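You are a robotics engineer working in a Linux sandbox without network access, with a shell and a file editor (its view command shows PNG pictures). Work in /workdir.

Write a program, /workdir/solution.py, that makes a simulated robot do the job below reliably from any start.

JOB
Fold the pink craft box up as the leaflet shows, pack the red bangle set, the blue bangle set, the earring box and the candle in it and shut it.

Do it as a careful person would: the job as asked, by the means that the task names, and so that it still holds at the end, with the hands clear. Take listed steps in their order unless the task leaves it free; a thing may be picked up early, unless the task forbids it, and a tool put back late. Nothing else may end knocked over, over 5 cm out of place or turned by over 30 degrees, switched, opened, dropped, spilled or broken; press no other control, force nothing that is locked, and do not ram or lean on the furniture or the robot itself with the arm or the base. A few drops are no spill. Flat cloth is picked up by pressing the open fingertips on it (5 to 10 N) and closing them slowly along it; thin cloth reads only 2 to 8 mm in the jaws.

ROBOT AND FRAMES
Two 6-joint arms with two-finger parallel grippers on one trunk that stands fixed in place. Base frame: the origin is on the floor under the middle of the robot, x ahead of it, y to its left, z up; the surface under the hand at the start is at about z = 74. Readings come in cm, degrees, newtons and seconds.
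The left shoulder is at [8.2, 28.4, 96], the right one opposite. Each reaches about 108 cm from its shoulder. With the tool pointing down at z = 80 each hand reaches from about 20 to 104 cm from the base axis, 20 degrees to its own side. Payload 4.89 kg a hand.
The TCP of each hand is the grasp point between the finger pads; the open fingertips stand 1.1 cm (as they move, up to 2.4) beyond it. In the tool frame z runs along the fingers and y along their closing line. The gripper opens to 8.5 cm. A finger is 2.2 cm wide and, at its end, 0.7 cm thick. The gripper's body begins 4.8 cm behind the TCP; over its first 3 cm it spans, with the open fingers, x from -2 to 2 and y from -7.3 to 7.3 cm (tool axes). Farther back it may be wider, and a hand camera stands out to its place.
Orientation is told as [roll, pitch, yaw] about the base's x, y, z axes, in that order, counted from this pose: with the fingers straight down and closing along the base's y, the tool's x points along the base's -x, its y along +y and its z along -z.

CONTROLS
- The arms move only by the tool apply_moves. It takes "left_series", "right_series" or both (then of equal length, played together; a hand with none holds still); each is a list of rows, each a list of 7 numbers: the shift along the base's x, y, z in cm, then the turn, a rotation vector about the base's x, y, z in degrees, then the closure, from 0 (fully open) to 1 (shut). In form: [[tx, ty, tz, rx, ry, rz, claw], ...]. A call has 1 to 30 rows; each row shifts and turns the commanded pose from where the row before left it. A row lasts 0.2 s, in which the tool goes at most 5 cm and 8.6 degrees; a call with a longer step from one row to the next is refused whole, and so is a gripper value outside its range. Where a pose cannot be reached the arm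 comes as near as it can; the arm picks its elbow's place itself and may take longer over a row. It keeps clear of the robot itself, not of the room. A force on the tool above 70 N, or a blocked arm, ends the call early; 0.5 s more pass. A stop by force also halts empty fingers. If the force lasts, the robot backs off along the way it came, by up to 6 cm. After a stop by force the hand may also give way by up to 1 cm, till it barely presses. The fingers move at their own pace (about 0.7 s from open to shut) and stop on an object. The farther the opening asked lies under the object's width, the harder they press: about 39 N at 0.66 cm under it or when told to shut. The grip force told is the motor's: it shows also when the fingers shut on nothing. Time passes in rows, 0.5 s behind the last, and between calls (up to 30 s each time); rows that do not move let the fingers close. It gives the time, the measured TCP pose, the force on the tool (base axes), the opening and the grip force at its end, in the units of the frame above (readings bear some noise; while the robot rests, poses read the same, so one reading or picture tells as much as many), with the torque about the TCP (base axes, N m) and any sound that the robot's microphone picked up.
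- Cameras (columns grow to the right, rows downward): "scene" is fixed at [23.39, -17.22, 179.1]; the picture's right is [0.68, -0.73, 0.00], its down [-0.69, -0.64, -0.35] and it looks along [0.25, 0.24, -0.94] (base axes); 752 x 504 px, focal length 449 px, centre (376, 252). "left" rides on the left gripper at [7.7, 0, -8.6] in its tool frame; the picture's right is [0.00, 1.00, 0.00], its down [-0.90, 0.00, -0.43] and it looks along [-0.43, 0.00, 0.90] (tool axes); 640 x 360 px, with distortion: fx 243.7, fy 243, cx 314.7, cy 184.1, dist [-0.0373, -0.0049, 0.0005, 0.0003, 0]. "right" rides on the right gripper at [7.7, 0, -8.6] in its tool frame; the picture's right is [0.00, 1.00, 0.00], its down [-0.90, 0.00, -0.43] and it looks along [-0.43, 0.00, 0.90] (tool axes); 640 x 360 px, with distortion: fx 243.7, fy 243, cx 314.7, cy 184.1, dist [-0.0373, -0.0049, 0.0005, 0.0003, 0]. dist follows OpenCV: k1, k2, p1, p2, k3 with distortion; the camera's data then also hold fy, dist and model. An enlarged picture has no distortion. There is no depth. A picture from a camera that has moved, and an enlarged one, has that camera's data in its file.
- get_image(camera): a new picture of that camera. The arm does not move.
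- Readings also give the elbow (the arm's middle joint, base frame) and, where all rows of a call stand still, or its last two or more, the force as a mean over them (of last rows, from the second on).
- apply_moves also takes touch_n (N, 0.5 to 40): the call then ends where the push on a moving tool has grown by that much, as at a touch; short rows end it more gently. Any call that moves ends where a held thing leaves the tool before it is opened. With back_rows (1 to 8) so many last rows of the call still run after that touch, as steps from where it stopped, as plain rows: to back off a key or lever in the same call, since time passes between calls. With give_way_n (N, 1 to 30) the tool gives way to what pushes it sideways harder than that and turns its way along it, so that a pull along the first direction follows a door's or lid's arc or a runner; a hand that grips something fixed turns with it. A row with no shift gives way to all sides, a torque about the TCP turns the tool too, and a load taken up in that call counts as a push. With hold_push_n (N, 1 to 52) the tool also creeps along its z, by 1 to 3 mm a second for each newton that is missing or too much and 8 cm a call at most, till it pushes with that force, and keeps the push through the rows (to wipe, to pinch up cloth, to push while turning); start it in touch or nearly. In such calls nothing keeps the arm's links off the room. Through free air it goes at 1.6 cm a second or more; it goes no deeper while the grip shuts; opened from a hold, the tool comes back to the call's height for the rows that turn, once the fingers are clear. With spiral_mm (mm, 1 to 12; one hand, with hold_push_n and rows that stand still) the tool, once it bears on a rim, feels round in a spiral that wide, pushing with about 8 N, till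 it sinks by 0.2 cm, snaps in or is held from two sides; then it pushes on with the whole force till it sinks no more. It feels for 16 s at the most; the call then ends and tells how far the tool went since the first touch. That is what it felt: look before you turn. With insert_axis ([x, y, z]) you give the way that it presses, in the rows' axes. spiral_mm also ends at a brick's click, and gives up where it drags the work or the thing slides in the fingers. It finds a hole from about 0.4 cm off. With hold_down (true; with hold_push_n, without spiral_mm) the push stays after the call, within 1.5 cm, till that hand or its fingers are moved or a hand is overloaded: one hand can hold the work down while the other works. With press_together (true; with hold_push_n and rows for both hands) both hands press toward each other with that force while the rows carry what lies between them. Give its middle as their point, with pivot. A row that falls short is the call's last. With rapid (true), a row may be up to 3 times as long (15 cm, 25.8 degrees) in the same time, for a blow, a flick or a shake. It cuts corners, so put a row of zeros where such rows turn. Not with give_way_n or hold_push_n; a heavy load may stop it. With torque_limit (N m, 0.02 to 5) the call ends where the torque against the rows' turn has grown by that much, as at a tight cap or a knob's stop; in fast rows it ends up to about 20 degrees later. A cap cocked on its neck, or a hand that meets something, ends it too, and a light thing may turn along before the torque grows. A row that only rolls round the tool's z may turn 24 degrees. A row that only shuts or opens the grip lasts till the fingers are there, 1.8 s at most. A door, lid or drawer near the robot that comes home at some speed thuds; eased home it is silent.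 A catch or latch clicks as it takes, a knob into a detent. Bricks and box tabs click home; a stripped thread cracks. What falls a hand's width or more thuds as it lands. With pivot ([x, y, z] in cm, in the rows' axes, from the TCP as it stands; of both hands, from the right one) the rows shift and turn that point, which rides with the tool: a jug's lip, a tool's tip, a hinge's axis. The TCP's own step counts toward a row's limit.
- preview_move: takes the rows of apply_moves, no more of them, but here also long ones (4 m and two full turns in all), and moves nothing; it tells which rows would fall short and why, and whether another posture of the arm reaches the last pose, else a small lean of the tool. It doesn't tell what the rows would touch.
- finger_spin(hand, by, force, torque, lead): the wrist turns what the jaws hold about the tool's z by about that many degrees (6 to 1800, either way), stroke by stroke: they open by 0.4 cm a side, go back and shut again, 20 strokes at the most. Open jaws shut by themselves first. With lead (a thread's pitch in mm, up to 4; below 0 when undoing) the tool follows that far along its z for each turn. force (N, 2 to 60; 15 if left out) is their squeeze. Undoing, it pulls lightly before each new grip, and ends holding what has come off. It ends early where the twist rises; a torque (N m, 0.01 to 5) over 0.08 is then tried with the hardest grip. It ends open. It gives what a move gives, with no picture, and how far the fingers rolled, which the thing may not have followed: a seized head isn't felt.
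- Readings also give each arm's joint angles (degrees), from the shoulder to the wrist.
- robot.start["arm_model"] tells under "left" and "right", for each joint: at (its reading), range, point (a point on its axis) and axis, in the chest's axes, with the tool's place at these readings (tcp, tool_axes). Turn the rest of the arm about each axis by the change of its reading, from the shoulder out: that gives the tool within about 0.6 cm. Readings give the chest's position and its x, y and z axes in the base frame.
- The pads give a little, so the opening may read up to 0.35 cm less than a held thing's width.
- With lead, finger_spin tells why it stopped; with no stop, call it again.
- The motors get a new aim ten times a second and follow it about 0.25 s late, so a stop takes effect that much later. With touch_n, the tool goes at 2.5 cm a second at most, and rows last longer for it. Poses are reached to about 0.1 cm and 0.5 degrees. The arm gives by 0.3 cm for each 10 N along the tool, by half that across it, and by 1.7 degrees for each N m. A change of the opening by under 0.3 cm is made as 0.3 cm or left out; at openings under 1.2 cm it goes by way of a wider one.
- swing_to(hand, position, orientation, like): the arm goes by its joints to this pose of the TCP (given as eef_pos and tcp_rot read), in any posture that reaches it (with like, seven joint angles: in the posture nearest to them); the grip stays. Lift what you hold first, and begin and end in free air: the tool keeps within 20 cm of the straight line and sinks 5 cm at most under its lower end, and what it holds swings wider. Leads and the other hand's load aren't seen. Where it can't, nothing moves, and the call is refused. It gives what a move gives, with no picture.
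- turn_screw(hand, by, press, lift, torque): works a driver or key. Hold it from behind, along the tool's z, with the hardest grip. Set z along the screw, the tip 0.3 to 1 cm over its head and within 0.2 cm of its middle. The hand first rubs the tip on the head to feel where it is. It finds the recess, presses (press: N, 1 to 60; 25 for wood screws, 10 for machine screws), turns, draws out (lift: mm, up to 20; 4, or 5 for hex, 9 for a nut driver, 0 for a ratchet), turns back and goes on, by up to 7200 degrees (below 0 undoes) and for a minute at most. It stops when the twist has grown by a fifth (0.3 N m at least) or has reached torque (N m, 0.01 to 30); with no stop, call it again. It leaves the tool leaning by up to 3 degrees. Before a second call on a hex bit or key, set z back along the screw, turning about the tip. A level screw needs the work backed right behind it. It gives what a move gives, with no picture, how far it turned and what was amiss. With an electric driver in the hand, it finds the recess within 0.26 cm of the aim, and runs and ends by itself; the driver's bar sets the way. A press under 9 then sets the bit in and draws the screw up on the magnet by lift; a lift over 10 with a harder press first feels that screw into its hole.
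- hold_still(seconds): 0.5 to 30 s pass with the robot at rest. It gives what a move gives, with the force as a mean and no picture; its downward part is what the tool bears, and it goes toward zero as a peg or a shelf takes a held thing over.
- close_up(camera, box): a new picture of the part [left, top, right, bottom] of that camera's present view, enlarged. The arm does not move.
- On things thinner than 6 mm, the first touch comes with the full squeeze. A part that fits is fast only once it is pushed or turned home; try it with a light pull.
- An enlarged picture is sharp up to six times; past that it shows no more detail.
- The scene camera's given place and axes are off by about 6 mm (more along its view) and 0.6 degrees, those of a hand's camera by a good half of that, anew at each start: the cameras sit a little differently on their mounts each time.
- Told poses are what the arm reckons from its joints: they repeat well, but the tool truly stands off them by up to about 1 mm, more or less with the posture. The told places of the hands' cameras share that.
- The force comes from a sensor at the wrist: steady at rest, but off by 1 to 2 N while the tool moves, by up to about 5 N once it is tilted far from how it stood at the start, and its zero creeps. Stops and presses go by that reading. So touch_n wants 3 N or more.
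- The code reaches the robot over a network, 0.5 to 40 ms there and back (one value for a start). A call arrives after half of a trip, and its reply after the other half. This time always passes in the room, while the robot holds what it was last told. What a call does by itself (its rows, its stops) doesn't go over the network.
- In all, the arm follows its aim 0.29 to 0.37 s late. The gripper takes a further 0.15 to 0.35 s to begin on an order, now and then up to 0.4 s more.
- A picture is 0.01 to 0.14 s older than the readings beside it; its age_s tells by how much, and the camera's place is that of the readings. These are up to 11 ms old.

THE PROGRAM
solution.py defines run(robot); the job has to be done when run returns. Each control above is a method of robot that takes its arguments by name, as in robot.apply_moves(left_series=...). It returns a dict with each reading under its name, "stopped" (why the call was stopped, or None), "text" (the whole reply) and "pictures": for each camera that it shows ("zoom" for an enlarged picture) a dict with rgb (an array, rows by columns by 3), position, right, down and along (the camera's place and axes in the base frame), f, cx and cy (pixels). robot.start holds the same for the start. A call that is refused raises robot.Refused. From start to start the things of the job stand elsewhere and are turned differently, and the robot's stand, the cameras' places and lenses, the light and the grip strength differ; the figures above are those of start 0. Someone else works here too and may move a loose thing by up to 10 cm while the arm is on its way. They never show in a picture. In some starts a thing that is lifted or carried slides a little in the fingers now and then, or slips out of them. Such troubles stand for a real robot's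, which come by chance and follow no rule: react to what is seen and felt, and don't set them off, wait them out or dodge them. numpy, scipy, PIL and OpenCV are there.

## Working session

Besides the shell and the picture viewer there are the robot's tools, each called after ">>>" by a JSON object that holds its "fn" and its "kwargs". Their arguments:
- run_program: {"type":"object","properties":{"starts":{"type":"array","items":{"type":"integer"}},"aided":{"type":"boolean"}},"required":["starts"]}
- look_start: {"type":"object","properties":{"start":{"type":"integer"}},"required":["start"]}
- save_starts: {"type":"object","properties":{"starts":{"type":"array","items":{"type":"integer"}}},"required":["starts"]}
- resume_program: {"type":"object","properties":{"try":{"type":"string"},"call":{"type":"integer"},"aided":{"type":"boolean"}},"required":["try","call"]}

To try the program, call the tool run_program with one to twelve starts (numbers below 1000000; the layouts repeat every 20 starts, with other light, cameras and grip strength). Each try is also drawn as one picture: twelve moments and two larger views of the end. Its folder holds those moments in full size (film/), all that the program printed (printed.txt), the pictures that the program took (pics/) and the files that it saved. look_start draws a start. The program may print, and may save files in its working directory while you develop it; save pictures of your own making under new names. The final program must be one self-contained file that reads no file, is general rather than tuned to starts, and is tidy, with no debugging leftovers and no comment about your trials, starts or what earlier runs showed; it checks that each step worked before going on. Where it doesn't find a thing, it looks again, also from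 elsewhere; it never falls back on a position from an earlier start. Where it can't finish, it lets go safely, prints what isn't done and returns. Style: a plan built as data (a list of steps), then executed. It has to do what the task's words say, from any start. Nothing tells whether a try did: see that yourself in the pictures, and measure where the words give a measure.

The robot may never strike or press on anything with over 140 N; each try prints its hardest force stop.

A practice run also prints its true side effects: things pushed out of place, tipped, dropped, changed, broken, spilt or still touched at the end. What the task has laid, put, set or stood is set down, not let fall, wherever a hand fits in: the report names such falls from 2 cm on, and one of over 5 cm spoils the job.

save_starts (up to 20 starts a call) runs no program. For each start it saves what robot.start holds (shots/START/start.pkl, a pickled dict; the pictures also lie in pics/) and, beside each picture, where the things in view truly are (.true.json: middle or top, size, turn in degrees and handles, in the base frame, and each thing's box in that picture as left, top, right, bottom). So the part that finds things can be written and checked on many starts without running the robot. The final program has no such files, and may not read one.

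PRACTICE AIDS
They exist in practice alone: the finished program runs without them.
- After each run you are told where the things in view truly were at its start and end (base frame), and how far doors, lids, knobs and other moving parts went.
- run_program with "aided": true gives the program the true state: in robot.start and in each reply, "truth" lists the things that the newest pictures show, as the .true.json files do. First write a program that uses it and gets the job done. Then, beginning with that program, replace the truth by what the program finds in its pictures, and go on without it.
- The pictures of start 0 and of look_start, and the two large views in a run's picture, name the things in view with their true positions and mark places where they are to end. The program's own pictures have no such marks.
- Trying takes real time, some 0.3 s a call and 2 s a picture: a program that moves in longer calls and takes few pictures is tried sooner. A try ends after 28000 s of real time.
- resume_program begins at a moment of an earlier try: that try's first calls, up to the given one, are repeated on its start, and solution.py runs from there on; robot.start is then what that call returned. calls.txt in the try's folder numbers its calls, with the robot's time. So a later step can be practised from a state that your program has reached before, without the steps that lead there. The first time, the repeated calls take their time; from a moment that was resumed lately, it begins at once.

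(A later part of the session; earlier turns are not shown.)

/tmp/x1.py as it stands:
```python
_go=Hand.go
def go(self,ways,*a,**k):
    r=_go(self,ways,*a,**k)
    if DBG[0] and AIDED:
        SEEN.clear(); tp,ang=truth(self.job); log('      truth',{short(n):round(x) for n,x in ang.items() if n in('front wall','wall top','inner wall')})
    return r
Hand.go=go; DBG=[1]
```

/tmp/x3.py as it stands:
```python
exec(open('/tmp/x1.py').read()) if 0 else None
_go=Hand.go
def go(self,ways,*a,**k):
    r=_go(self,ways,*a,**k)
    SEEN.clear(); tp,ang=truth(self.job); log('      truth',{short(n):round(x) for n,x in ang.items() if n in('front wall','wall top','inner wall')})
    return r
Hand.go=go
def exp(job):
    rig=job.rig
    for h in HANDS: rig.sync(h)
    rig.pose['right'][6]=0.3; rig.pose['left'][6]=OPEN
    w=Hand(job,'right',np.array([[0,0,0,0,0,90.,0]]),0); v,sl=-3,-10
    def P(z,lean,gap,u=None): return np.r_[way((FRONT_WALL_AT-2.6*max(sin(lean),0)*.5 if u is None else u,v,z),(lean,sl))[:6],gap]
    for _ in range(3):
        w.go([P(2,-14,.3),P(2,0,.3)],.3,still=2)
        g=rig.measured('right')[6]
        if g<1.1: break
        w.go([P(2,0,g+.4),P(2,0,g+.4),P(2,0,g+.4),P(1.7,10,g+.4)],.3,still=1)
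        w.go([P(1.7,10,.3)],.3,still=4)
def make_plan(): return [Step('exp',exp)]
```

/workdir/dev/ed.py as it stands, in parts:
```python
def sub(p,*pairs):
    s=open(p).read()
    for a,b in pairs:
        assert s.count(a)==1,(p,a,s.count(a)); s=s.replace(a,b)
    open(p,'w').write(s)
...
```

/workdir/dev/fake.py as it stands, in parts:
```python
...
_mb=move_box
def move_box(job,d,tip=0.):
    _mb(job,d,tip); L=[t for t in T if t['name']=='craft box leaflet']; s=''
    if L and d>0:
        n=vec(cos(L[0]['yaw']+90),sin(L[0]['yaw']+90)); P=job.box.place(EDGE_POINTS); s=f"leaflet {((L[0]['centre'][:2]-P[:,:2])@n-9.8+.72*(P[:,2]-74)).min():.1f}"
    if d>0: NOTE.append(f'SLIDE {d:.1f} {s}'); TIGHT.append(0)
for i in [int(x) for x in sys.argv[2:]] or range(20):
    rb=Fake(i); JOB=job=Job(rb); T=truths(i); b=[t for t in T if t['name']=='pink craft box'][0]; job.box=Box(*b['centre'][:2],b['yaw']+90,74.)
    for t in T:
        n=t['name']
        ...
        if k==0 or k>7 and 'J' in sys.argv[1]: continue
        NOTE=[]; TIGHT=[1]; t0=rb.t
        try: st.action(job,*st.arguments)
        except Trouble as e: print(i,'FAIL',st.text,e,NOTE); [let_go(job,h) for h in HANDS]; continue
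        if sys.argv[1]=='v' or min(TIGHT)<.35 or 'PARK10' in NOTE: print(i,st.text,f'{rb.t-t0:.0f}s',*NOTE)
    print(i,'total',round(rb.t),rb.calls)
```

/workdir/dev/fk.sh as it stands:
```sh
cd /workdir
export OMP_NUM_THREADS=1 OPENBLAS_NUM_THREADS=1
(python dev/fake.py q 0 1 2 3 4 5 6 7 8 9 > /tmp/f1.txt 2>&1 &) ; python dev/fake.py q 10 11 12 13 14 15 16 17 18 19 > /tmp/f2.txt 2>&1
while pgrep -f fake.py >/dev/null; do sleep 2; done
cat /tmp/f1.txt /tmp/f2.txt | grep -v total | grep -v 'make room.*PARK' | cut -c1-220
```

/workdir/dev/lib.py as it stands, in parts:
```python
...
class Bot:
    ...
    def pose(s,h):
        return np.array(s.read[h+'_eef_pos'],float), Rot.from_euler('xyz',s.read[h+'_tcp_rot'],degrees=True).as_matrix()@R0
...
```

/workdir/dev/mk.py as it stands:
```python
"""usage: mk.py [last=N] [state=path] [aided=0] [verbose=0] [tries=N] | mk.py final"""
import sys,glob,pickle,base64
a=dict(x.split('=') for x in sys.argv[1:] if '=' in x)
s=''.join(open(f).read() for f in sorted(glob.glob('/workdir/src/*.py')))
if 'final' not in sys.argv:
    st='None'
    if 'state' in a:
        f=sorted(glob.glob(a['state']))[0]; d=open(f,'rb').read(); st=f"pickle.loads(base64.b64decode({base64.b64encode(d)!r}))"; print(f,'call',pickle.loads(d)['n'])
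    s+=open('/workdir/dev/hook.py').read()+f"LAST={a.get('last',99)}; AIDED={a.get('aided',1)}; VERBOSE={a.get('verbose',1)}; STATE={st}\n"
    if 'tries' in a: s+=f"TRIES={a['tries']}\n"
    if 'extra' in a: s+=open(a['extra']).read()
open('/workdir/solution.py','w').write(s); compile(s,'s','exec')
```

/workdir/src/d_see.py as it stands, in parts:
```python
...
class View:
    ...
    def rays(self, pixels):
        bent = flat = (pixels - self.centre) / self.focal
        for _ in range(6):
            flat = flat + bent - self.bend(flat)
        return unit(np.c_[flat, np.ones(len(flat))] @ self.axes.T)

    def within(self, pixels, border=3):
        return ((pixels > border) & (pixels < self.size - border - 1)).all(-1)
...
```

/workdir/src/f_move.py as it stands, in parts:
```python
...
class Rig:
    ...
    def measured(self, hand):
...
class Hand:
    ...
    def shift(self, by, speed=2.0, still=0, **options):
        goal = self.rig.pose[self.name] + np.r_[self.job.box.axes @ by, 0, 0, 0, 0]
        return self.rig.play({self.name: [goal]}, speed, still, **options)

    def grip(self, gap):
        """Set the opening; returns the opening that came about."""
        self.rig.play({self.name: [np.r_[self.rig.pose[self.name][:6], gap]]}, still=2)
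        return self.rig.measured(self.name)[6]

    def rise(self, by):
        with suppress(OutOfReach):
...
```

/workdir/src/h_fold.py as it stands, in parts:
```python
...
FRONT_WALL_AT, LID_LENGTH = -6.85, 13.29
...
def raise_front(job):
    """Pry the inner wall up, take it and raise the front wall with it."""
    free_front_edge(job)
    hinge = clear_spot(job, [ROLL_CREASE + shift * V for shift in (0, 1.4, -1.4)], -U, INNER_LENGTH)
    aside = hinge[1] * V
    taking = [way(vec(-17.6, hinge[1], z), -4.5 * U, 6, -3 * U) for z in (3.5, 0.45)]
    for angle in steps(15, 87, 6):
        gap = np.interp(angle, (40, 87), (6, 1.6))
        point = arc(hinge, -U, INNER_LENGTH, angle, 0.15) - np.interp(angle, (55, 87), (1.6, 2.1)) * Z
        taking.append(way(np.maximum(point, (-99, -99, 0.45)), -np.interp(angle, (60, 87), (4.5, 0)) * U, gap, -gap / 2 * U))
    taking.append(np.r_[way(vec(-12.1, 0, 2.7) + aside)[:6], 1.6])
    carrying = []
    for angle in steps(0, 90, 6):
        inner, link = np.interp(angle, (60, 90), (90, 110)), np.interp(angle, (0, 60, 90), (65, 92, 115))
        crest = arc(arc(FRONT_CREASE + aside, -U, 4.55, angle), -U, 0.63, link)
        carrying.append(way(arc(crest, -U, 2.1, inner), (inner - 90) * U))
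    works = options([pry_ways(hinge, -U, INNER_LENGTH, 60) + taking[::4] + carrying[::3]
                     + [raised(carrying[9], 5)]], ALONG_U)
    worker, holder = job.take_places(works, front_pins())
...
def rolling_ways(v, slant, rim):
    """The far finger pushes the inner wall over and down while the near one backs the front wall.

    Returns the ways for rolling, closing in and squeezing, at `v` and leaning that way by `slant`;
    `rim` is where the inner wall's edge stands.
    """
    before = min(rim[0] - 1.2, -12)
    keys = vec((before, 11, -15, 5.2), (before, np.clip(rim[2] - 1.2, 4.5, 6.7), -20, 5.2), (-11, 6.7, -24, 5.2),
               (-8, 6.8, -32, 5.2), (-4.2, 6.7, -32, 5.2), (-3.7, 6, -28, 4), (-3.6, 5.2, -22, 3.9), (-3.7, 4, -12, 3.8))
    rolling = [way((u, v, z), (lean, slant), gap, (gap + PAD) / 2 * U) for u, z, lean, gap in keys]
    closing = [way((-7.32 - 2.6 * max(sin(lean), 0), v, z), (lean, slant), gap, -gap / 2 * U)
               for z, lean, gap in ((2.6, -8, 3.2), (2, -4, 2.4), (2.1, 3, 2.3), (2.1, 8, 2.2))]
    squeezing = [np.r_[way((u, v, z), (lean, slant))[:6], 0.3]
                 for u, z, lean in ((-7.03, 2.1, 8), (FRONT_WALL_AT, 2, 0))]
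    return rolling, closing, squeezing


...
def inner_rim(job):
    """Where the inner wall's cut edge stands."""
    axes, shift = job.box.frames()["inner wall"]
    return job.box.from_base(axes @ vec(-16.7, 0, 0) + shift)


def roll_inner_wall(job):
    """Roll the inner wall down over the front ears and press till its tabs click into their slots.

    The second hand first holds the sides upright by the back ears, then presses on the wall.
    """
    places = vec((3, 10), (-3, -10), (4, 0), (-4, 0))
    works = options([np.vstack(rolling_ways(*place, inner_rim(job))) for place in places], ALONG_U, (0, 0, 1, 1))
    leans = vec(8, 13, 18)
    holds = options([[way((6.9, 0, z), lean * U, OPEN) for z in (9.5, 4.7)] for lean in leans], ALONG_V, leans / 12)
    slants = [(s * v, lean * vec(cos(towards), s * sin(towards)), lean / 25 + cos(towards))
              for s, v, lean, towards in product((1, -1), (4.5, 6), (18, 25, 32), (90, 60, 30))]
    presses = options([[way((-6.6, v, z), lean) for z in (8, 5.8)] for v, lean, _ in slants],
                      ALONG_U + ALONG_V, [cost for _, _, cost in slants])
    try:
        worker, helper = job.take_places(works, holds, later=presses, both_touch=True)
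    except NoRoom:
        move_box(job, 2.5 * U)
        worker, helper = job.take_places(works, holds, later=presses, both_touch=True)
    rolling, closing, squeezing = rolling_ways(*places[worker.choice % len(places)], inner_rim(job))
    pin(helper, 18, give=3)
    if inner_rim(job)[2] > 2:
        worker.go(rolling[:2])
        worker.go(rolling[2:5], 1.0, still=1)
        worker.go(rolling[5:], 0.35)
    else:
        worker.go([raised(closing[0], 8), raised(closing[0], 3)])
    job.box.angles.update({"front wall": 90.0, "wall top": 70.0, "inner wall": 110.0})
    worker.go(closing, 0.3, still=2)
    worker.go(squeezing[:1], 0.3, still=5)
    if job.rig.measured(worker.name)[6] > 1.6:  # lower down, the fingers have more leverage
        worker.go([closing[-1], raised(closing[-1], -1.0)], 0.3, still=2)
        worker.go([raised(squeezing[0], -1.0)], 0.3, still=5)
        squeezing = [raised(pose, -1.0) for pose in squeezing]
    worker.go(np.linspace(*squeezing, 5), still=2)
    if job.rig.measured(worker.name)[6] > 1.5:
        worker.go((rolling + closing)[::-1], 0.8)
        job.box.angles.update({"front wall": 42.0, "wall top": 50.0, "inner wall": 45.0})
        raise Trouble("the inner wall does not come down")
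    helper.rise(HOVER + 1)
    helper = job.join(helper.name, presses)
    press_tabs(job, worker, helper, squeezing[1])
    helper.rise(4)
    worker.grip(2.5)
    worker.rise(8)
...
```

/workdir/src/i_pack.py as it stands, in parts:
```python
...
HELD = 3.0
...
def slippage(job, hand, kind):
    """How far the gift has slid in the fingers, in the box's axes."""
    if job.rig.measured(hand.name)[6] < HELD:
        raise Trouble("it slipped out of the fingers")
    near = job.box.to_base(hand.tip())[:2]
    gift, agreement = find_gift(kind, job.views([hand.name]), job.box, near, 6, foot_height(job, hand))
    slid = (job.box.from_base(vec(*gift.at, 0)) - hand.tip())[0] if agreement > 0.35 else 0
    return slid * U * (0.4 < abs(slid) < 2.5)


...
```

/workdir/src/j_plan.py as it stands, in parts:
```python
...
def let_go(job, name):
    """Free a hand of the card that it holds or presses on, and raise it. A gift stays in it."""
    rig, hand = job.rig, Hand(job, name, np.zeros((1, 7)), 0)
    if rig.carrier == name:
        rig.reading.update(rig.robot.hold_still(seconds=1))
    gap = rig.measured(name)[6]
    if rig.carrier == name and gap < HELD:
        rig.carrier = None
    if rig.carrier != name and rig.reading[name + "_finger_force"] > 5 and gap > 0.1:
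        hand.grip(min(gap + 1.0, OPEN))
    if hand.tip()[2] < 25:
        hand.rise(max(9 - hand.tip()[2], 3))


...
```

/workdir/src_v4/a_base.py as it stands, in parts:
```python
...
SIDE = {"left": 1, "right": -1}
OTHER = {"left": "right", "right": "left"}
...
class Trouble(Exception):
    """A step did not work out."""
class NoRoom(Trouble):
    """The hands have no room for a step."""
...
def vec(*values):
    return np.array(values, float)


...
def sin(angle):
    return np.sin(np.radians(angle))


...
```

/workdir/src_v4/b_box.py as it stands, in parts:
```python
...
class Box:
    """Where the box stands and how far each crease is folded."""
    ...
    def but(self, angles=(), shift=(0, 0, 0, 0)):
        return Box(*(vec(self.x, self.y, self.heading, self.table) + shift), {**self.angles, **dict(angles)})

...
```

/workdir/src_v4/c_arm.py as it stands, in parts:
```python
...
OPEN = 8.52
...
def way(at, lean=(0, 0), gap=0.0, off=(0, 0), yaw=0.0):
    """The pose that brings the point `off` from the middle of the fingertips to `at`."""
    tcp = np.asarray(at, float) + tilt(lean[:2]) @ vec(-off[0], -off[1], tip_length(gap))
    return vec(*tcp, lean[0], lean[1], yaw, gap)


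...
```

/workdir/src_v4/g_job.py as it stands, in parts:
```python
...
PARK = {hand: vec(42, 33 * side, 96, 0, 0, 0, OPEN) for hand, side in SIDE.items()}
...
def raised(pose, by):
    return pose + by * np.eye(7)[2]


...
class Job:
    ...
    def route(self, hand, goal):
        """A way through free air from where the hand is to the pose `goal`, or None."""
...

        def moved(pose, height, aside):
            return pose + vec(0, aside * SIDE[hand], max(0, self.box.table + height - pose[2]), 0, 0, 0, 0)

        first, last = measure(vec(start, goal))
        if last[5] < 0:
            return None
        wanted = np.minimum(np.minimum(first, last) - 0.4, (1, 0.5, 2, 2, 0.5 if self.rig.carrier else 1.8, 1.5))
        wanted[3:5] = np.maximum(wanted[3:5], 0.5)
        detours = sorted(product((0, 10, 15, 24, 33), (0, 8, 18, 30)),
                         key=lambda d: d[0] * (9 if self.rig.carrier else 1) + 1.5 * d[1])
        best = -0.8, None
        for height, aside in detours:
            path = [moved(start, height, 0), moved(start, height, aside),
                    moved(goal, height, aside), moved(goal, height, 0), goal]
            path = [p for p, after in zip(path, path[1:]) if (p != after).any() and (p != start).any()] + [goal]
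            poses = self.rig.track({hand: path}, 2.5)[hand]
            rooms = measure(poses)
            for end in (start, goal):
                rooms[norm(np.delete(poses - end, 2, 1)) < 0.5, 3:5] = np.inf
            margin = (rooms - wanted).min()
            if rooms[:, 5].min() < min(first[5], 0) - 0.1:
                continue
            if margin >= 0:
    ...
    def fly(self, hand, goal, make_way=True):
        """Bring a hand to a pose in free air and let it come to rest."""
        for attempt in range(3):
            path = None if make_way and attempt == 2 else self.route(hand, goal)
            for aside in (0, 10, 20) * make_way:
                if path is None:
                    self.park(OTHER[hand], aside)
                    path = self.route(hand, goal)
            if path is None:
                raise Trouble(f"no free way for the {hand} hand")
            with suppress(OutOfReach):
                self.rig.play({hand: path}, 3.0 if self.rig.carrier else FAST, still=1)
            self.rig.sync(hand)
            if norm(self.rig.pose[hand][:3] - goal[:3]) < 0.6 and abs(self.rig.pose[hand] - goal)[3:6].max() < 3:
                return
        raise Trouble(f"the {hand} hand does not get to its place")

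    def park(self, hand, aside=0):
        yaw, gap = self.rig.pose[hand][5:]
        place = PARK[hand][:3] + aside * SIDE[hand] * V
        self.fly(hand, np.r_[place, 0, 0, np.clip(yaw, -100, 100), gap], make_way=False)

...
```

```bash
cd /workdir && python - <<'E'
s=open('/tmp/x3.py').read()
i=s.index("    for _ in range(3):"); j=s.index("def make_plan")
s=s[:i]+'''    def Q(z,lean,width): return np.r_[way((-7.32-2.6*max(sin(lean),0),v,z),(lean,sl),width,-width/2*U)[:6],.3]
    for _ in range(5):
        g=rig.measured('right')[6]
        if g<1.15: break
        w.go([Q(2.6,-16,g-.3)],.3,still=1)
        w.go([Q(2.3,10,g-.1)],.3,still=1)
        w.go([Q(2.3,0,g-.3)],.3,still=1)
'''+s[j:]
open('/tmp/x3.py','w').write(s)
E
python dev/mk.py 'state=runs/049_start41/state7_120*' tries=1 extra=/tmp/x3.py
```

```text
runs/049_start41/state7_120.pkl call 120
```

>>> {"fn": "resume_program", "kwargs": {"try": "049_start41", "call": 134, "aided": true}}

```text
start 41: the program ran to its end; ended at 286 s after 19 calls; force stops 0; side effects: craft box front is still touched; craft box inner is still touched; craft box right back ear is still touched; craft box left back ear is still touched; picture: runs/057_start41/film.png
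truly, at the start (base frame, cm): pink craft box middle [52.0, -4.5, 74.1], turned -52.0 degrees; bangle set middle [34.7, 10.6, 74.9], turned -149.0 degrees; pink craft box inside top [52.1, -4.4, 74.3], turned -52.0 degrees; bangle set middle [74.4, -8.1, 74.9], turned -34.0 degrees; earring box middle [47.0, 18.8, 74.9], turned 150.0 degrees; candle middle [67.8, -16.0, 74.9], turned 177.0 degrees; craft box leaflet middle [84.8, 28.2, 87.3], turned -45.0 degrees; pink craft box left lid wing middle [60.7, 14.4, 74.1], turned to 0.0 degrees (shut 90.0, open 0.0); pink craft box lid flap middle [73.0, 12.1, 74.1], turned to 0.0 degrees (shut 90.0, open 0.0); pink craft box right front ear middle [50.9, -18.7, 74.1], turned to -0.0 degrees (shut 90.0, open 0.0); pink craft box left back ear middle [52.9, 9.4, 74.1], turned to 0.0 degrees (shut 90.0, open 0.0); pink craft box lid middle [66.3, 6.8, 74.1], turned to -0.0 degrees (shut 90.0, open 0.0); pink craft box inner wall middle [40.6, -13.6, 74.1], turned to -0.0 degrees (shut 90.0, open 0.0); pink craft box wall top middle [42.6, -12.0, 74.1], turned to -0.0 degrees (shut 90.0, open 0.0); pink craft box right side middle [58.5, -12.7, 74.1], turned to 0.0 degrees (shut 90.0, open 0.0); pink craft box front wall middle [44.6, -10.4, 74.1], turned to -0.0 degrees (shut 90.0, open 0.0)
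truly, at the end (base frame, cm): pink craft box middle [52.6, -4.9, 74.1], turned -52.0 degrees; bangle set middle [34.7, 10.6, 74.9], turned -149.0 degrees; pink craft box inside top [52.7, -4.8, 74.3], turned -52.0 degrees; bangle set middle [74.4, -8.1, 74.9], turned -34.0 degrees; earring box middle [47.0, 18.8, 74.9], turned 150.0 degrees; candle middle [67.8, -16.0, 74.9], turned 177.0 degrees; pink craft box wall top middle [47.2, -9.1, 78.8], turned to 69.6 degrees (shut 90.0, open 0.0); pink craft box inner wall middle [47.5, -8.9, 76.7], turned to 110.4 degrees (shut 90.0, open 0.0); pink craft box front wall middle [46.9, -9.3, 76.4], turned to 90.5 degrees (shut 90.0, open 0.0); pink craft box back wall middle [60.0, 0.9, 74.2], turned to 0.3 degrees (shut 90.0, open 0.0); pink craft box left back ear middle [54.8, 3.8, 76.3], turned to 84.2 degrees (shut 90.0, open 0.0); pink craft box right back ear middle [61.7, -4.9, 76.3], turned to 81.9 degrees (shut 90.0, open 0.0); pink craft box right side middle [57.5, -11.3, 76.4], turned to 91.7 degrees (shut 90.0, open 0.0); pink craft box left side middle [47.6, 1.5, 76.4], turned to 91.8 degrees (shut 90.0, open 0.0); pink craft box lid middle [67.1, 6.3, 74.2], turned to -0.2 degrees (shut 90.0, open 0.0); pink craft box left lid wing middle [61.5, 13.9, 74.2], turned to -0.0 degrees (shut 90.0, open 0.0)
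truly, parts that move: pink craft box left lid wing turns from 90 (shut) to 0 (open) degrees: 0 at the start, 0 to 0 on the way, -0 at the end; pink craft box lid flap turns from 90 (shut) to 0 (open) degrees: 0 at the start, 0 to 0 on the way, 0 at the end; pink craft box right front ear turns from 90 (shut) to 0 (open) degrees: -0 at the start, -0 to -0 on the way, -0 at the end; pink craft box left back ear turns from 90 (shut) to 0 (open) degrees: 0 at the start, 0 to 85.1 on the way, 84.2 at the end; pink craft box lid turns from 90 (shut) to 0 (open) degrees: -0 at the start, -0.2 to -0 on the way, -0.2 at the end; pink craft box inner wall turns from 90 (shut) to 0 (open) degrees: -0 at the start, -0 to 110.4 on the way, 110.4 at the end; pink craft box wall top turns from 90 (shut) to 0 (open) degrees: -0 at the start, -0 to 92.3 on the way, 69.6 at the end; pink craft box right side turns from 90 (shut) to 0 (open) degrees: 0 at the start, 0 to 91.7 on the way, 91.7 at the end
The box is folded, packed and shut.
```

```bash
cd /workdir && cut -c1-150 runs/057_start41/log.txt | tail -42
```

```text
[122 272s]    mv r 5 [-7.39 -3.49  4.89] F [-3.06 -1.27 -1.5 ] w 1.68 18.1
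[123 272s]       truth {'wt': 91, 'fw': 89, 'iw': 70}
[124 274s]    mv r 5 [-6.45 -3.53  4.9 ] F [-3.48  0.61 13.6 ] w 2.04 19.3
[125 274s]       truth {'wt': 86, 'iw': 75, 'fw': 90}
[126 275s]    mv r 3 [-6.63 -3.5   4.8 ] F [-2.87 -0.39  7.9 ] w 1.72 13.5
[127 275s]       truth {'wt': 85, 'iw': 76, 'fw': 90}
[128 278s]    mv r 5 [-7.53 -3.49  4.89] F [ 2.78 -0.68 -1.1 ] w 1.52 21.0
[129 278s]       truth {'wt': 85, 'fw': 88, 'iw': 79}
[130 279s]    mv r 5 [-6.66 -3.51  5.02] F [-1.24  1.5  15.4 ] w 1.92 20.8
[131 279s]       truth {'wt': 84, 'iw': 80, 'fw': 89}
[132 281s]    mv r 3 [-6.84 -3.49  4.93] F [-2.25  0.39 11.1 ] w 1.6 21.0
[133 281s]       truth {'wt': 82, 'iw': 82, 'fw': 89}
[134 282s]    mv r 4 [-7.53 -3.47  4.87] F [ 5.14 -0.14  0.1 ] w 1.44 21.2
[135 282s]       truth {'wt': 78, 'fw': 89, 'iw': 91}
[136 284s]    mv r 5 [-6.66 -3.5   4.92] F [ 0.97  1.53 13.3 ] w 1.72 20.8
[137 284s]       truth {'wt': 75, 'iw': 94, 'fw': 90}
[138 286s]    mv r 3 [-7.05 -3.51  4.82] F [-5.86  0.84 11.1 ] w 0.96 12.0
[139 286s]       truth {'wt': 70, 'iw': 110, 'fw': 90}
[139 286s] END real 53
```

```bash
cd /workdir && python - <<'E'
exec(open('dev/ed.py').read())
sub('src/h_fold.py',
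('''    if job.rig.measured(worker.name)[6] > 1.6:  # lower down, the fingers have more leverage
        worker.go([closing[-1], raised(closing[-1], -1.0)], 0.3, still=2)
        worker.go([raised(squeezing[0], -1.0)], 0.3, still=5)
        squeezing = [raised(pose, -1.0) for pose in squeezing]
''',''),
('''    Returns the ways for rolling, closing in and squeezing, at `v` and leaning that way by `slant`;
    `rim` is where the inner wall's edge stands.
''','''    Returns the ways for rolling, closing in, squeezing and rocking, at `v` and leaning that way by
    `slant`; `rim` is where the inner wall's edge stands. Rocking eases tabs that bind on the floor.
'''),
('''    squeezing = [np.r_[way((u, v, z), (lean, slant))[:6], 0.3]
                 for u, z, lean in ((-7.03, 2.1, 8), (FRONT_WALL_AT, 2, 0))]
    return rolling, closing, squeezing
''','''    keys = vec((-7.03, 2.1, 8), (FRONT_WALL_AT, 2, 0), (-6.7, 2.8, -16), (-6.9, 2.5, 10), (FRONT_WALL_AT, 2.3, 0))
    pinching = [np.r_[way((u, v, z), (lean, slant))[:6], 0.3] for u, z, lean in keys]
    return rolling, closing, pinching[:2], pinching[2:]
'''),
('np.vstack(rolling_ways(*place, inner_rim(job)))','np.vstack(rolling_ways(*place, inner_rim(job))[:3])'),
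('rolling, closing, squeezing = rolling_ways','rolling, closing, squeezing, rocking = rolling_ways'),
('''    if job.rig.measured(worker.name)[6] > 1.5:
''','''    for _ in range(6):
        if 1.2 < worker.gap() < 2.6:
            worker.go(rocking, 0.2, still=2)
    if worker.gap() > 1.5:
'''))
sub('src/f_move.py',
('''        return self.rig.measured(self.name)[6]

''','''        return self.gap()

    def gap(self):
        return self.rig.measured(self.name)[6]

'''))
sub('src/i_pack.py',('job.rig.measured(hand.name)[6] < HELD','hand.gap() < HELD'))
sub('src/j_plan.py',('gap = rig.measured(name)[6]','gap = hand.gap()'))
s=open('/tmp/x3.py').read()
i=s.index("    def Q("); j=s.index("def make_plan")
s=s[:i]+'''    rolling, closing, squeezing, rocking = rolling_ways(v,sl,vec(-12,0,7))
    w.go(np.linspace(*squeezing, 5), still=2)
    for _ in range(6):
        if 1.2 < w.gap() < 2.6: w.go(rocking, .2, still=2)
'''+s[j:]
open('/tmp/x3.py','w').write(s)
E
python dev/mk.py 'state=runs/049_start41/state7_120*' tries=1 extra=/tmp/x3.py
```

```text
runs/049_start41/state7_120.pkl call 120
```

>>> {"fn": "resume_program", "kwargs": {"try": "049_start41", "call": 134, "aided": true}}

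```text
start 41: the program ran to its end; ended at 283 s after 9 calls; force stops 0; side effects: craft box front is still touched; craft box inner is still touched; craft box right back ear is still touched; craft box left back ear is still touched; picture: runs/058_start41/film.png
truly, at the start (base frame, cm): pink craft box middle [52.0, -4.5, 74.1], turned -52.0 degrees; bangle set middle [34.7, 10.6, 74.9], turned -149.0 degrees; pink craft box inside top [52.1, -4.4, 74.3], turned -52.0 degrees; bangle set middle [74.4, -8.1, 74.9], turned -34.0 degrees; earring box middle [47.0, 18.8, 74.9], turned 150.0 degrees; candle middle [67.8, -16.0, 74.9], turned 177.0 degrees; craft box leaflet middle [84.8, 28.2, 87.3], turned -45.0 degrees; pink craft box left lid wing middle [60.7, 14.4, 74.1], turned to 0.0 degrees (shut 90.0, open 0.0); pink craft box lid flap middle [73.0, 12.1, 74.1], turned to 0.0 degrees (shut 90.0, open 0.0); pink craft box right front ear middle [50.9, -18.7, 74.1], turned to -0.0 degrees (shut 90.0, open 0.0); pink craft box left back ear middle [52.9, 9.4, 74.1], turned to 0.0 degrees (shut 90.0, open 0.0); pink craft box lid middle [66.3, 6.8, 74.1], turned to -0.0 degrees (shut 90.0, open 0.0); pink craft box inner wall middle [40.6, -13.6, 74.1], turned to -0.0 degrees (shut 90.0, open 0.0); pink craft box wall top middle [42.6, -12.0, 74.1], turned to -0.0 degrees (shut 90.0, open 0.0); pink craft box right side middle [58.5, -12.7, 74.1], turned to 0.0 degrees (shut 90.0, open 0.0); pink craft box front wall middle [44.6, -10.4, 74.1], turned to -0.0 degrees (shut 90.0, open 0.0)
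truly, at the end (base frame, cm): pink craft box middle [52.4, -5.0, 74.1], turned -52.0 degrees; bangle set middle [34.7, 10.6, 74.9], turned -149.0 degrees; pink craft box inside top [52.6, -4.9, 74.3], turned -52.0 degrees; bangle set middle [74.4, -8.1, 74.9], turned -34.0 degrees; earring box middle [47.0, 18.8, 74.9], turned 150.0 degrees; candle middle [67.8, -16.0, 74.9], turned 177.0 degrees; pink craft box wall top middle [47.1, -9.2, 78.8], turned to 68.9 degrees (shut 90.0, open 0.0); pink craft box inner wall middle [47.3, -9.0, 76.7], turned to 111.1 degrees (shut 90.0, open 0.0); pink craft box front wall middle [46.8, -9.4, 76.4], turned to 90.2 degrees (shut 90.0, open 0.0); pink craft box back wall middle [59.9, 0.8, 74.2], turned to 0.3 degrees (shut 90.0, open 0.0); pink craft box left back ear middle [54.7, 3.8, 76.3], turned to 82.4 degrees (shut 90.0, open 0.0); pink craft box right back ear middle [61.6, -5.0, 76.3], turned to 79.8 degrees (shut 90.0, open 0.0); pink craft box right side middle [57.4, -11.4, 76.4], turned to 91.9 degrees (shut 90.0, open 0.0); pink craft box left side middle [47.5, 1.4, 76.4], turned to 92.0 degrees (shut 90.0, open 0.0); pink craft box lid middle [67.0, 6.2, 74.2], turned to -0.1 degrees (shut 90.0, open 0.0); pink craft box left lid wing middle [61.4, 13.8, 74.2], turned to -0.0 degrees (shut 90.0, open 0.0)
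truly, parts that move: pink craft box left lid wing turns from 90 (shut) to 0 (open) degrees: 0 at the start, 0 to 0 on the way, -0 at the end; pink craft box lid flap turns from 90 (shut) to 0 (open) degrees: 0 at the start, 0 to 0 on the way, 0 at the end; pink craft box right front ear turns from 90 (shut) to 0 (open) degrees: -0 at the start, -0 to -0 on the way, -0 at the end; pink craft box left back ear turns from 90 (shut) to 0 (open) degrees: 0 at the start, 0 to 85.1 on the way, 82.4 at the end; pink craft box lid turns from 90 (shut) to 0 (open) degrees: -0 at the start, -0.2 to -0 on the way, -0.1 at the end; pink craft box inner wall turns from 90 (shut) to 0 (open) degrees: -0 at the start, -0 to 111.1 on the way, 111.1 at the end; pink craft box wall top turns from 90 (shut) to 0 (open) degrees: -0 at the start, -0 to 92.3 on the way, 68.9 at the end; pink craft box right side turns from 90 (shut) to 0 (open) degrees: 0 at the start, 0 to 91.9 on the way, 91.9 at the end
The box is folded, packed and shut.
```

```bash
cd /workdir && cut -c1-150 runs/058_start41/log.txt | tail -42; grep -n -B12 -A12 -m1 'no free way' runs/049_start54/log.txt | cut -c1-200
```

```text
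[122 272s]    mv r 7 [-6.91 -3.42  4.41] F [5.61 0.77 5.5 ] w 1.88 14.3
[123 272s]       truth {'wt': 90, 'iw': 72, 'fw': 89}
[124 276s]    mv r 14 [-7.05 -3.42  4.86] F [0.34 0.11 8.1 ] w 1.56 20.3
[125 276s]       truth {'wt': 81, 'iw': 84, 'fw': 90}
[126 279s]    mv r 13 [-7.1  -3.44  4.81] F [-1.37 -1.08  8.5 ] w 1.28 15.2
[127 279s]       truth {'wt': 71, 'iw': 101, 'fw': 90}
[128 283s]    mv r 13 [-7.24 -3.42  4.68] F [-4.48 -1.28  7.7 ] w 0.96 13.4
[129 283s]       truth {'wt': 69, 'iw': 111, 'fw': 90}
[129 283s] END real 40
131-[137 248s]    mv l 5 [-6.95 -3.41  4.24] F [-3.39  3.44 18.1 ] w 0.93 25.4
132-[138 250s]    mv l 5 [-6.94 -3.4   4.22] F [-6.68  3.88 29.9 ] w 0.93 25.3
133-[139 252s] TEXT heard: click, click
134-[139 252s]    mv l 5 [-6.92 -3.38  3.84] F [-6.53  2.72 30.9 ] w 0.96 25.7
135-[140 254s]    mv l 3 [-6.93 -3.43  3.88] F [0.39 0.31 0.1 ] w 1.57 0.0
136-[141 255s]    mv r 2 [-6.62  7.3   7.98] F [ 3.37 -0.38  0.7 ] w 0.0 23.7
137-[142 256s]    mv r 2 [-6.61  7.27 12.08] F [ 3.17 -0.28  0.9 ] w 0.0 23.4
138-[143 258s]    mv l 3 [-6.89 -3.34  3.83] F [0.7  0.56 0.3 ] w 2.56 0.1
139-[144 259s]    mv l 4 [-6.93 -3.33 11.85] F [ 0.44  0.09 -0.5 ] w 2.56 0.0
140-[147 259s]  look ['fw'] [ 45.28   9.23 -38.14] err [ 0.11 -0.09 -0.19] fw=90/89 wt=92/90 iw=91/89 ls=90/91 lfe=90/90 lbe=84/84 rs=91/91 rfe=91/90 rbe=85/85
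141-[147 259s] STEP 8 make room at the back real 518
142-[147 259s]  plan l [ 0.   -7.99 10.49  0.    0.88  0.    2.6 ] 0.0s
143:[147 259s] TROUBLE no free way for the right hand
144-[148 261s]    mv l 2 [-6.67 -3.55 14.81] F [ 0.39  0.31 -0.7 ] w 2.56 0.0
145-[149 262s]    mv r 2 [-6.35  6.99 15.05] F [ 4.15 -0.43  0.4 ] w 0.0 23.0
146-[152 262s]  look [] [ 45.28   9.2  -38.19] err [ 0.07 -0.07 -0.25] fw=90/89 wt=90/90 iw=90/89 ls=90/91 lfe=90/90 lbe=85/84 rs=90/91 rfe=90 rbe=85/85
147-[154 262s]  gift red bangle set 0 [-21.17   4.12] 0.65 err [-0.21  0.02] z 74.9 tilt 0  [153, 154]
148-[154 262s]  gift blue bangle set 0 None 0.01  [153, 154]
149-[154 262s]  gift blue bangle set 0.3 None 0.01  [153, 154]
150-[154 262s]  gift earring box 0 [-5.24 18.01] 0.95 err [0.1  0.19] z 74.9 tilt 0 0.9 [153, 154]
151-[154 262s]  gift candle 0 [  9.56 -28.52] 0.78 err [ 0.26 -0.13] z 74.9 tilt 0  [153, 154]
152-[154 262s] STEP 8 make room at the back real 528
153-[154 262s]  plan l [ 0.    8.15 10.49  0.    0.    0.    2.6 ] 0.0s
154-[154 262s] TROUBLE no free way for the right hand
155-[155 264s]    mv l 2 [-6.75 -3.54 17.77] F [ 0.15  0.62 -0.2 ] w 2.56 0.0
```

```bash
cd /workdir && python - <<'E'
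exec(open('dev/ed.py').read())
sub('src/g_job.py',
('''        def moved(pose, height, aside):
            return pose + vec(0, aside * SIDE[hand], max(0, self.box.table + height - pose[2]), 0, 0, 0, 0)
''','''        def moved(pose, height, ahead=0, aside=0):
            return pose + vec(ahead, aside * SIDE[hand], max(0, self.box.table + height - pose[2]), 0, 0, 0, 0)
'''),
('''        detours = sorted(product((0, 10, 15, 24, 33), (0, 8, 18, 30)),
                         key=lambda d: d[0] * (9 if self.rig.carrier else 1) + 1.5 * d[1])
        best = -0.8, None
        for height, aside in detours:
            path = [moved(start, height, 0), moved(start, height, aside),
                    moved(goal, height, aside), moved(goal, height, 0), goal]
''','''        detours = sorted(product((0, 10, 15, 24, 33), (0, 14, -10), (0, 8, 18, 30)),
                         key=lambda d: (abs(d[1]), d[0] * (9 if self.rig.carrier else 1) + 1.5 * d[2]))
        best = -0.8, None
        for height, *shift in detours:
            if shift[0] and best[1]:
                break
            path = [moved(start, height), moved(start, height, *shift),
                    moved(goal, height, *shift), moved(goal, height), goal]
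'''),
('''            for aside in (0, 10, 20) * make_way:
                if path is None:
                    self.park(OTHER[hand], aside)
                    path = self.route(hand, goal)
            if path is None:
                raise Trouble(f"no free way for the {hand} hand")
''','''            for mover, aside in ((OTHER[hand], 0), (OTHER[hand], 10), (hand, 0), (OTHER[hand], 20)) * make_way:
                if path is None:
                    with suppress(NoRoom):
                        self.park(mover, aside)
                    path = self.route(hand, goal)
            if path is None:
                raise NoRoom(f"no free way for the {hand} hand")
'''))
sub('dev/fake.py',
('''def move_box(job,d,tip=0.):
    _mb(job,d,tip); L''','''def move_box(job,by=0*U,tip=0.):
    d=by[0]; _mb(job,by,tip); L'''),
("job.box=Box(*b['centre'][:2],b['yaw']+90,74.)\n","job.box=Box(*b['centre'][:2],b['yaw']+90,74.); RNG=np.random.default_rng(i0); PERT=i0>=20\n"),
("for i in [int(x) for x in sys.argv[2:]] or range(20):\n","for i0 in [int(x) for x in sys.argv[2:]] or range(20):\n    i=i0%20\n"),
("        NOTE=[]; TIGHT=[1]; t0=rb.t\n","        NOTE=[]; TIGHT=[1]; t0=rb.t\n        if PERT and k<14: job.box=job.box.but(shift=RNG.normal(size=4)*(.5,.5,1.,0))\n"),
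("print(i,'FAIL'","print(i0,'FAIL'"),("print(i,st.text","print(i0,st.text"),("print(i,'total'","print(i0,'total'"))
E
nproc; time bash dev/fk.sh
```

```text
2
3 make room at the front 8s l [ 0.  10.2  0.  11.7  0. ] cl [9.  9.  9.  9.  4.6] ap 99.0 0.0s SLIDE 2.5 
5 pack the earring box 21s l [ 21.8  20.2   0.    0.  -38. ] cl [9.  9.  0.5 9.  6.2] ap 99.0 0.0s l [3.8 3.5 0.  0.  0. ] cl [9.  9.  9.  4.4 1.8] ap 99.0 0.0s PARK0
6 pack the earring box 21s l [ 9.3 28.   0.   0.  77. ] cl [1.3 8.1 2.8 9.  9. ] ap 99.0 0.0s l [3.8 3.5 0.  0.  0. ] cl [9.  9.  9.  4.4 1.8] ap 99.0 0.0s PARK0
7 make room at the front 8s l [ 0.  10.2  0.  11.7  0. ] cl [9.  9.  9.  7.7 4.6] ap 99.0 0.0s SLIDE 3.0 leaflet -0.0
10 make room at the front 8s l [ 0.  10.2  0.  11.7  0. ] cl [9.  9.  9.  6.  4.6] ap 99.0 0.0s SLIDE 4.0 
12 pack the earring box 21s l [ 25.6  21.4   0.    0.  -47. ] cl [9.  9.  0.5 9.  8.3] ap 99.0 0.1s l [3.8 3.5 0.  0.  0. ] cl [9.  9.  9.  4.4 1.8] ap 99.0 0.0s PARK0
14 shut the lid 46s l [ 0.  -8.2  0.   0.   0. ] cl [9.  9.  9.  1.3 4.6] ap 99.0 0.0s SLIDE 2.5  r [24.3  0.  15.   0.  90. ] l [ -9.9   0.  -20.    0.    0. ] cl [3.8 9.  9.  2.1 0.7] ap 4.5 0.0s
17 make room at the front 8s l [ 0.  10.2  0.  11.7  0. ] cl [9.  9.  9.  8.6 4.6] ap 99.0 0.0s SLIDE 3.5 
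18 make room at the front 8s l [ 0.  10.2  0.  11.7  0. ] cl [9.  9.  9.  9.  4.6] ap 99.0 0.0s SLIDE 2.0 
18 shut the lid 46s l [ 0.  -8.2  0.   0.   0. ] cl [9.  8.1 9.  1.2 4.6] ap 99.0 0.0s SLIDE 3.0  r [24.3  0.  15.   0.  90. ] l [ -9.9   0.  -20.    0.    0. ] cl [3.5 2.4 8.9 1.9 0.7] ap 4.5 0.0s
real	2m8.391s
user	1m7.479s
sys	0m54.237s
```

```bash
cd /workdir && cat > dev/fk2.sh <<'E'
cd /workdir
export OMP_NUM_THREADS=1 OPENBLAS_NUM_THREADS=1 MALLOC_MMAP_THRESHOLD_=1000000000 MALLOC_TRIM_THRESHOLD_=1000000000
(python dev/fake.py q $(seq $1 2 $2) > /tmp/f1.txt 2>&1 &) ; python dev/fake.py q $(seq $(($1+1)) 2 $2) > /tmp/f2.txt 2>&1
while pgrep -f fake.py >/dev/null; do sleep 2; done
cat /tmp/f1.txt /tmp/f2.txt | grep -E 'FAIL|Error|PARK[12]0' | cut -c1-260; cat /tmp/f1.txt /tmp/f2.txt | grep -c total
E
time bash dev/fk2.sh 20 99
```

```text
80
real	4m41.931s
user	4m36.835s
sys	0m2.826s
```

```bash
cd /workdir && ls runs/049_start54/state8* && python dev/mk.py last=9 'state=runs/049_start54/state8_147*'
```

```text
runs/049_start54/state8_147.pkl
runs/049_start54/state8_154.pkl
runs/049_start54/state8_161.pkl
runs/049_start54/state8_168.pkl
runs/049_start54/state8_175.pkl
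runs/049_start54/state8_147.pkl call 147
```

>>> {"fn": "resume_program", "kwargs": {"try": "049_start54", "call": 147, "aided": true}}

```text
start 54: the program ran to its end; ended at 307 s after 29 calls; force stops 0; side effects: none; picture: runs/059_start54/film.png
truly, at the start (base frame, cm): pink craft box middle [44.6, 8.8, 74.1], turned -129.0 degrees; bangle set middle [31.4, 25.5, 74.9], turned -123.0 degrees; pink craft box inside top [44.7, 8.7, 74.3], turned -129.0 degrees; bangle set middle [53.5, -24.3, 74.9], turned -10.0 degrees; earring box middle [52.2, 26.4, 74.9], turned -78.0 degrees; candle middle [34.9, -19.0, 74.9], turned 169.0 degrees; pink craft box left side middle [51.1, 16.9, 74.1], turned to 0.0 degrees (shut 90.0, open 0.0); pink craft box left back ear middle [58.4, 11.0, 74.1], turned to 0.0 degrees (shut 90.0, open 0.0); pink craft box left front ear middle [43.6, 23.0, 74.1], turned to -0.0 degrees (shut 90.0, open 0.0); pink craft box right lid wing middle [53.1, -10.2, 74.1], turned to 0.0 degrees (shut 90.0, open 0.0); pink craft box left lid wing middle [64.9, 4.4, 74.1], turned to 0.0 degrees (shut 90.0, open 0.0); pink craft box lid flap middle [65.4, -8.1, 74.1], turned to 0.0 degrees (shut 90.0, open 0.0); pink craft box lid middle [58.8, -2.7, 74.1], turned to 0.0 degrees (shut 90.0, open 0.0); pink craft box back wall middle [51.9, 2.9, 74.1], turned to -0.0 degrees (shut 90.0, open 0.0); pink craft box front wall middle [37.2, 14.7, 74.1], turned to -0.0 degrees (shut 90.0, open 0.0); craft box leaflet middle [85.2, 5.5, 87.3], turned -90.0 degrees
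truly, at the end (base frame, cm): pink craft box middle [43.3, 10.8, 78.4], turned -128.0 degrees; bangle set middle [31.4, 25.5, 74.9], turned -123.0 degrees; pink craft box inside top [43.4, 10.7, 78.5], turned -128.0 degrees; bangle set middle [53.5, -24.3, 74.9], turned -10.0 degrees; earring box middle [52.2, 26.4, 74.9], turned -78.0 degrees; candle middle [34.9, -19.0, 74.9], turned 169.0 degrees; pink craft box wall top middle [41.1, 12.6, 86.1], turned to 89.9 degrees (shut 90.0, open 0.0); pink craft box front wall middle [39.8, 13.5, 84.6], turned to 89.4 degrees (shut 90.0, open 0.0); pink craft box inner wall middle [40.3, 13.2, 84.1], turned to 89.2 degrees (shut 90.0, open 0.0); pink craft box right front ear middle [36.7, 9.3, 84.3], turned to 89.6 degrees (shut 90.0, open 0.0); pink craft box lid middle [56.6, 0.4, 74.2], turned to -0.0 degrees (shut 90.0, open 0.0); pink craft box lid flap middle [63.2, -4.8, 74.2], turned to 0.2 degrees (shut 90.0, open 0.0); pink craft box left lid wing middle [62.6, 7.6, 74.2], turned to 0.2 degrees (shut 90.0, open 0.0); pink craft box right lid wing middle [51.0, -7.2, 74.2], turned to 0.3 degrees (shut 90.0, open 0.0); pink craft box back wall middle [49.6, 5.9, 74.1], turned to 36.8 degrees (shut 90.0, open 0.0); pink craft box left side middle [49.3, 16.4, 80.3], turned to 90.1 degrees (shut 90.0, open 0.0)
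truly, parts that move: pink craft box left side turns from 90 (shut) to 0 (open) degrees: 0 at the start, 0 to 139.3 on the way, 90.1 at the end; pink craft box left back ear turns from 90 (shut) to 0 (open) degrees: 0 at the start, -9.5 to 153.8 on the way, 86.9 at the end; pink craft box left front ear turns from 90 (shut) to 0 (open) degrees: -0 at the start, -9.6 to 126.7 on the way, 89.6 at the end; pink craft box right lid wing turns from 90 (shut) to 0 (open) degrees: 0 at the start, 0 to 0.3 on the way, 0.3 at the end; pink craft box left lid wing turns from 90 (shut) to 0 (open) degrees: 0 at the start, 0 to 0.2 on the way, 0.2 at the end; pink craft box lid flap turns from 90 (shut) to 0 (open) degrees: 0 at the start, 0 to 0.2 on the way, 0.2 at the end; pink craft box lid turns from 90 (shut) to 0 (open) degrees: 0 at the start, -0.2 to 3.8 on the way, -0 at the end; pink craft box back wall turns from 90 (shut) to 0 (open) degrees: -0 at the start, -1 to 90.6 on the way, 36.8 at the end
The box is folded, packed and shut.
```

```bash
cd /workdir && cut -c1-170 runs/059_start54/log.txt | tail -52
```

```text
[148 260s] STEP 8 make room at the back real 408
[148 260s]  plan l [ 0.   -7.99 10.49  0.    0.88  0.    2.6 ] 0.0s
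[149 265s]    mv r 21 [ 23.46 -35.2   21.98] F [ 0.48 -0.13  0.  ] w 0.0 23.2
[150 269s]    mv l 14 [ 0.04 -7.98 10.48] F [-0.24 -0.19  0.4 ] w 2.56 0.0
[153 269s]  look [] [ 45.32   9.24 -38.35] err [ 0.09 -0.13 -0.02] fw=90/89 wt=90/90 iw=90/89 ls=90/91 lfe=90/90 lbe=86/84 rs=90/91 rfe=90/90 rbe=85/85
[154 270s]    mv l 4 [ 0.05 -8.05  5.06] F [-0.09 -0.2   0.2 ] w 2.56 0.0
[155 272s]    mv l 3 [ 0.05 -8.05  5.06] F [ 0.12 -0.16  0.3 ] w 0.29 23.7
[156 275s]    mv l 10 [-4.09 -8.17  5.05] F [ 0.42 -0.05  0.3 ] w 0.29 24.0
[157 276s]    mv l 3 [-4.1  -8.18  5.06] F [ 0.2  -0.09  0.2 ] w 2.59 0.1
[158 278s]    mv l 3 [-4.1  -8.15 10.56] F [ 0.17 -0.38 -0.7 ] w 2.59 0.1
[161 278s]  look [] [ 42.16  11.92 -38.22] err [ 0.1  -0.21  0.17] fw=90/89 wt=90/90 iw=90/89 ls=90/91 lfe=90 lbe=85/84 rs=90/91 rfe=90 rbe=85/85
[161 278s] STEP 9 fold the back wall real 437
[161 278s]  plan l [-5.49  0.    9.41 -5.    0.   90.    6.  ] r [20.45  0.    8.75 38.    0.   90.    0.  ] 1.6s
[162 283s]    mv l 14 [-5.41 -0.07  9.46] F [ 0.31 -0.39 -0.4 ] w 6.02 0.0
[163 286s]    mv r 10 [20.42  0.    8.71] F [-1.86 -4.26 -0.7 ] w 0.0 23.0
[166 286s]  look [] [ 42.17  11.82 -38.22] err [ 0.04 -0.14  0.09] fw=90/89 wt=90/90 iw=90/89 ls=90/91 lfe=90 lbe=85 rs=90/91 rfe=90 rbe=86
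[167 288s]    mv r 6 [20.51  0.03  3.35] F [-0.42 -3.51 -0.4 ] w 0.0 23.1
[168 290s]    mv r 6 [20.53  0.05  2.32] F [ -6.89 -12.43  34.4 ] w 0.0 22.9
[169 291s]    mv l 4 [-5.61 -0.04  4.5 ] F [ 0.48 -0.13  0.9 ] w 6.02 0.1
[170 293s]    mv l 7 [-4.32 -0.04  4.43] F [-6.55  1.21  0.5 ] w 6.11 3.9
[171 299s]    mv l 28 [12.09 -0.01 16.76] F [-1.04  0.2   3.9 ] w 6.21 1.0
[172 304s]    mv l 16 [-1.44  0.11 17.74] F [-0.05  0.22 -0.4 ] w 6.02 0.1
[173 305s]    mv r 4 [20.49  0.02  9.45] F [-1.48 -4.1  -1.1 ] w 0.0 23.5
[176 305s]  look ['floor'] [ 42.13  11.82 -38.1 ] err [ 0.33 -0.09  0.03] floor=37 fw=90/89 wt=90/90 iw=90/89 bw=37/37 ls=90/90 lfe=90 lbe=87 rs=90/91 rfe=90/90 rbe=87
[176 305s] END real 494
```

```bash
cd /workdir && python - <<'E'
exec(open('dev/ed.py').read())
sub('src/h_fold.py',
('''        taking.append(way(np.maximum(point, (-99, -99, 0.45)), -np.interp(angle, (60, 87), (4.5, 0)) * U, gap, -gap / 2 * U))
''','''        lean = np.interp(angle, (60, 87), (-4.5, 0))
        taking.append(way(np.maximum(point, (-99, -99, 0.45)), lean * U, gap, -gap / 2 * U))
'''))
sub('src/j_plan.py',
('''    gap = hand.gap()
    if rig.carrier == name and gap < HELD:
        rig.carrier = None
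    if rig.carrier != name and rig.reading[name + "_finger_force"] > 5 and gap > 0.1:
        hand.grip(min(gap + 1.0, OPEN))
''','''    if rig.carrier == name and hand.gap() < HELD:
        rig.carrier = None
    for _ in range(4):
        if rig.carrier != name and rig.reading[name + "_finger_force"] > 1.5 and 0.1 < hand.gap() < OPEN - 0.3:
            hand.grip(min(hand.gap() + 1.0, OPEN))
'''))
E
awk 'length>120{print FILENAME":"FNR": "$0}' src/*.py; python -m pyflakes --version 2>/dev/null; python -m pycodestyle --version 2>/dev/null
```

```text
src/g_job.py:76:         return np.stack([posture(hand, poses)["spare"], beam.min(1), leaflet.min(1), room(balls, self.gift_balls()) + 0.5,
src/g_job.py:105:     def choose(self, works, helps=None, later=None, states=(), hands=HANDS, both_touch=False, gripping=False, card=None):
src/h_fold.py:278:                (-8, 6.8, -32, 5.2), (-4.2, 6.7, -32, 5.2), (-3.7, 6, -28, 4), (-3.6, 5.2, -22, 3.9), (-3.7, 4, -12, 3.8))
src/h_fold.py:374:         return way(arc(BACK_CREASE, -U, 14.49 + away, floor, -2.15), np.interp(floor, (0, 90), (-5, -15)) * U, 6, -3 * U)
src/h_fold.py:450:         stopper.go([stopping_way(-9.6, 4.6), stopping_way(-9.4, 8.4)] + [tucking_way(67, a) for a in (65, 80, 90, 102)], 0.6)
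src/j_plan.py:14:             Step("roll the inner wall over and lock its tabs", lock_front, (), ["front wall", "left side", "right side"]),
src/j_plan.py:17:             *[Step(f"fold the {side} wing", fold_wing, (side,), ["floor", side + " wing"]) for side in ("right", "left")],
```

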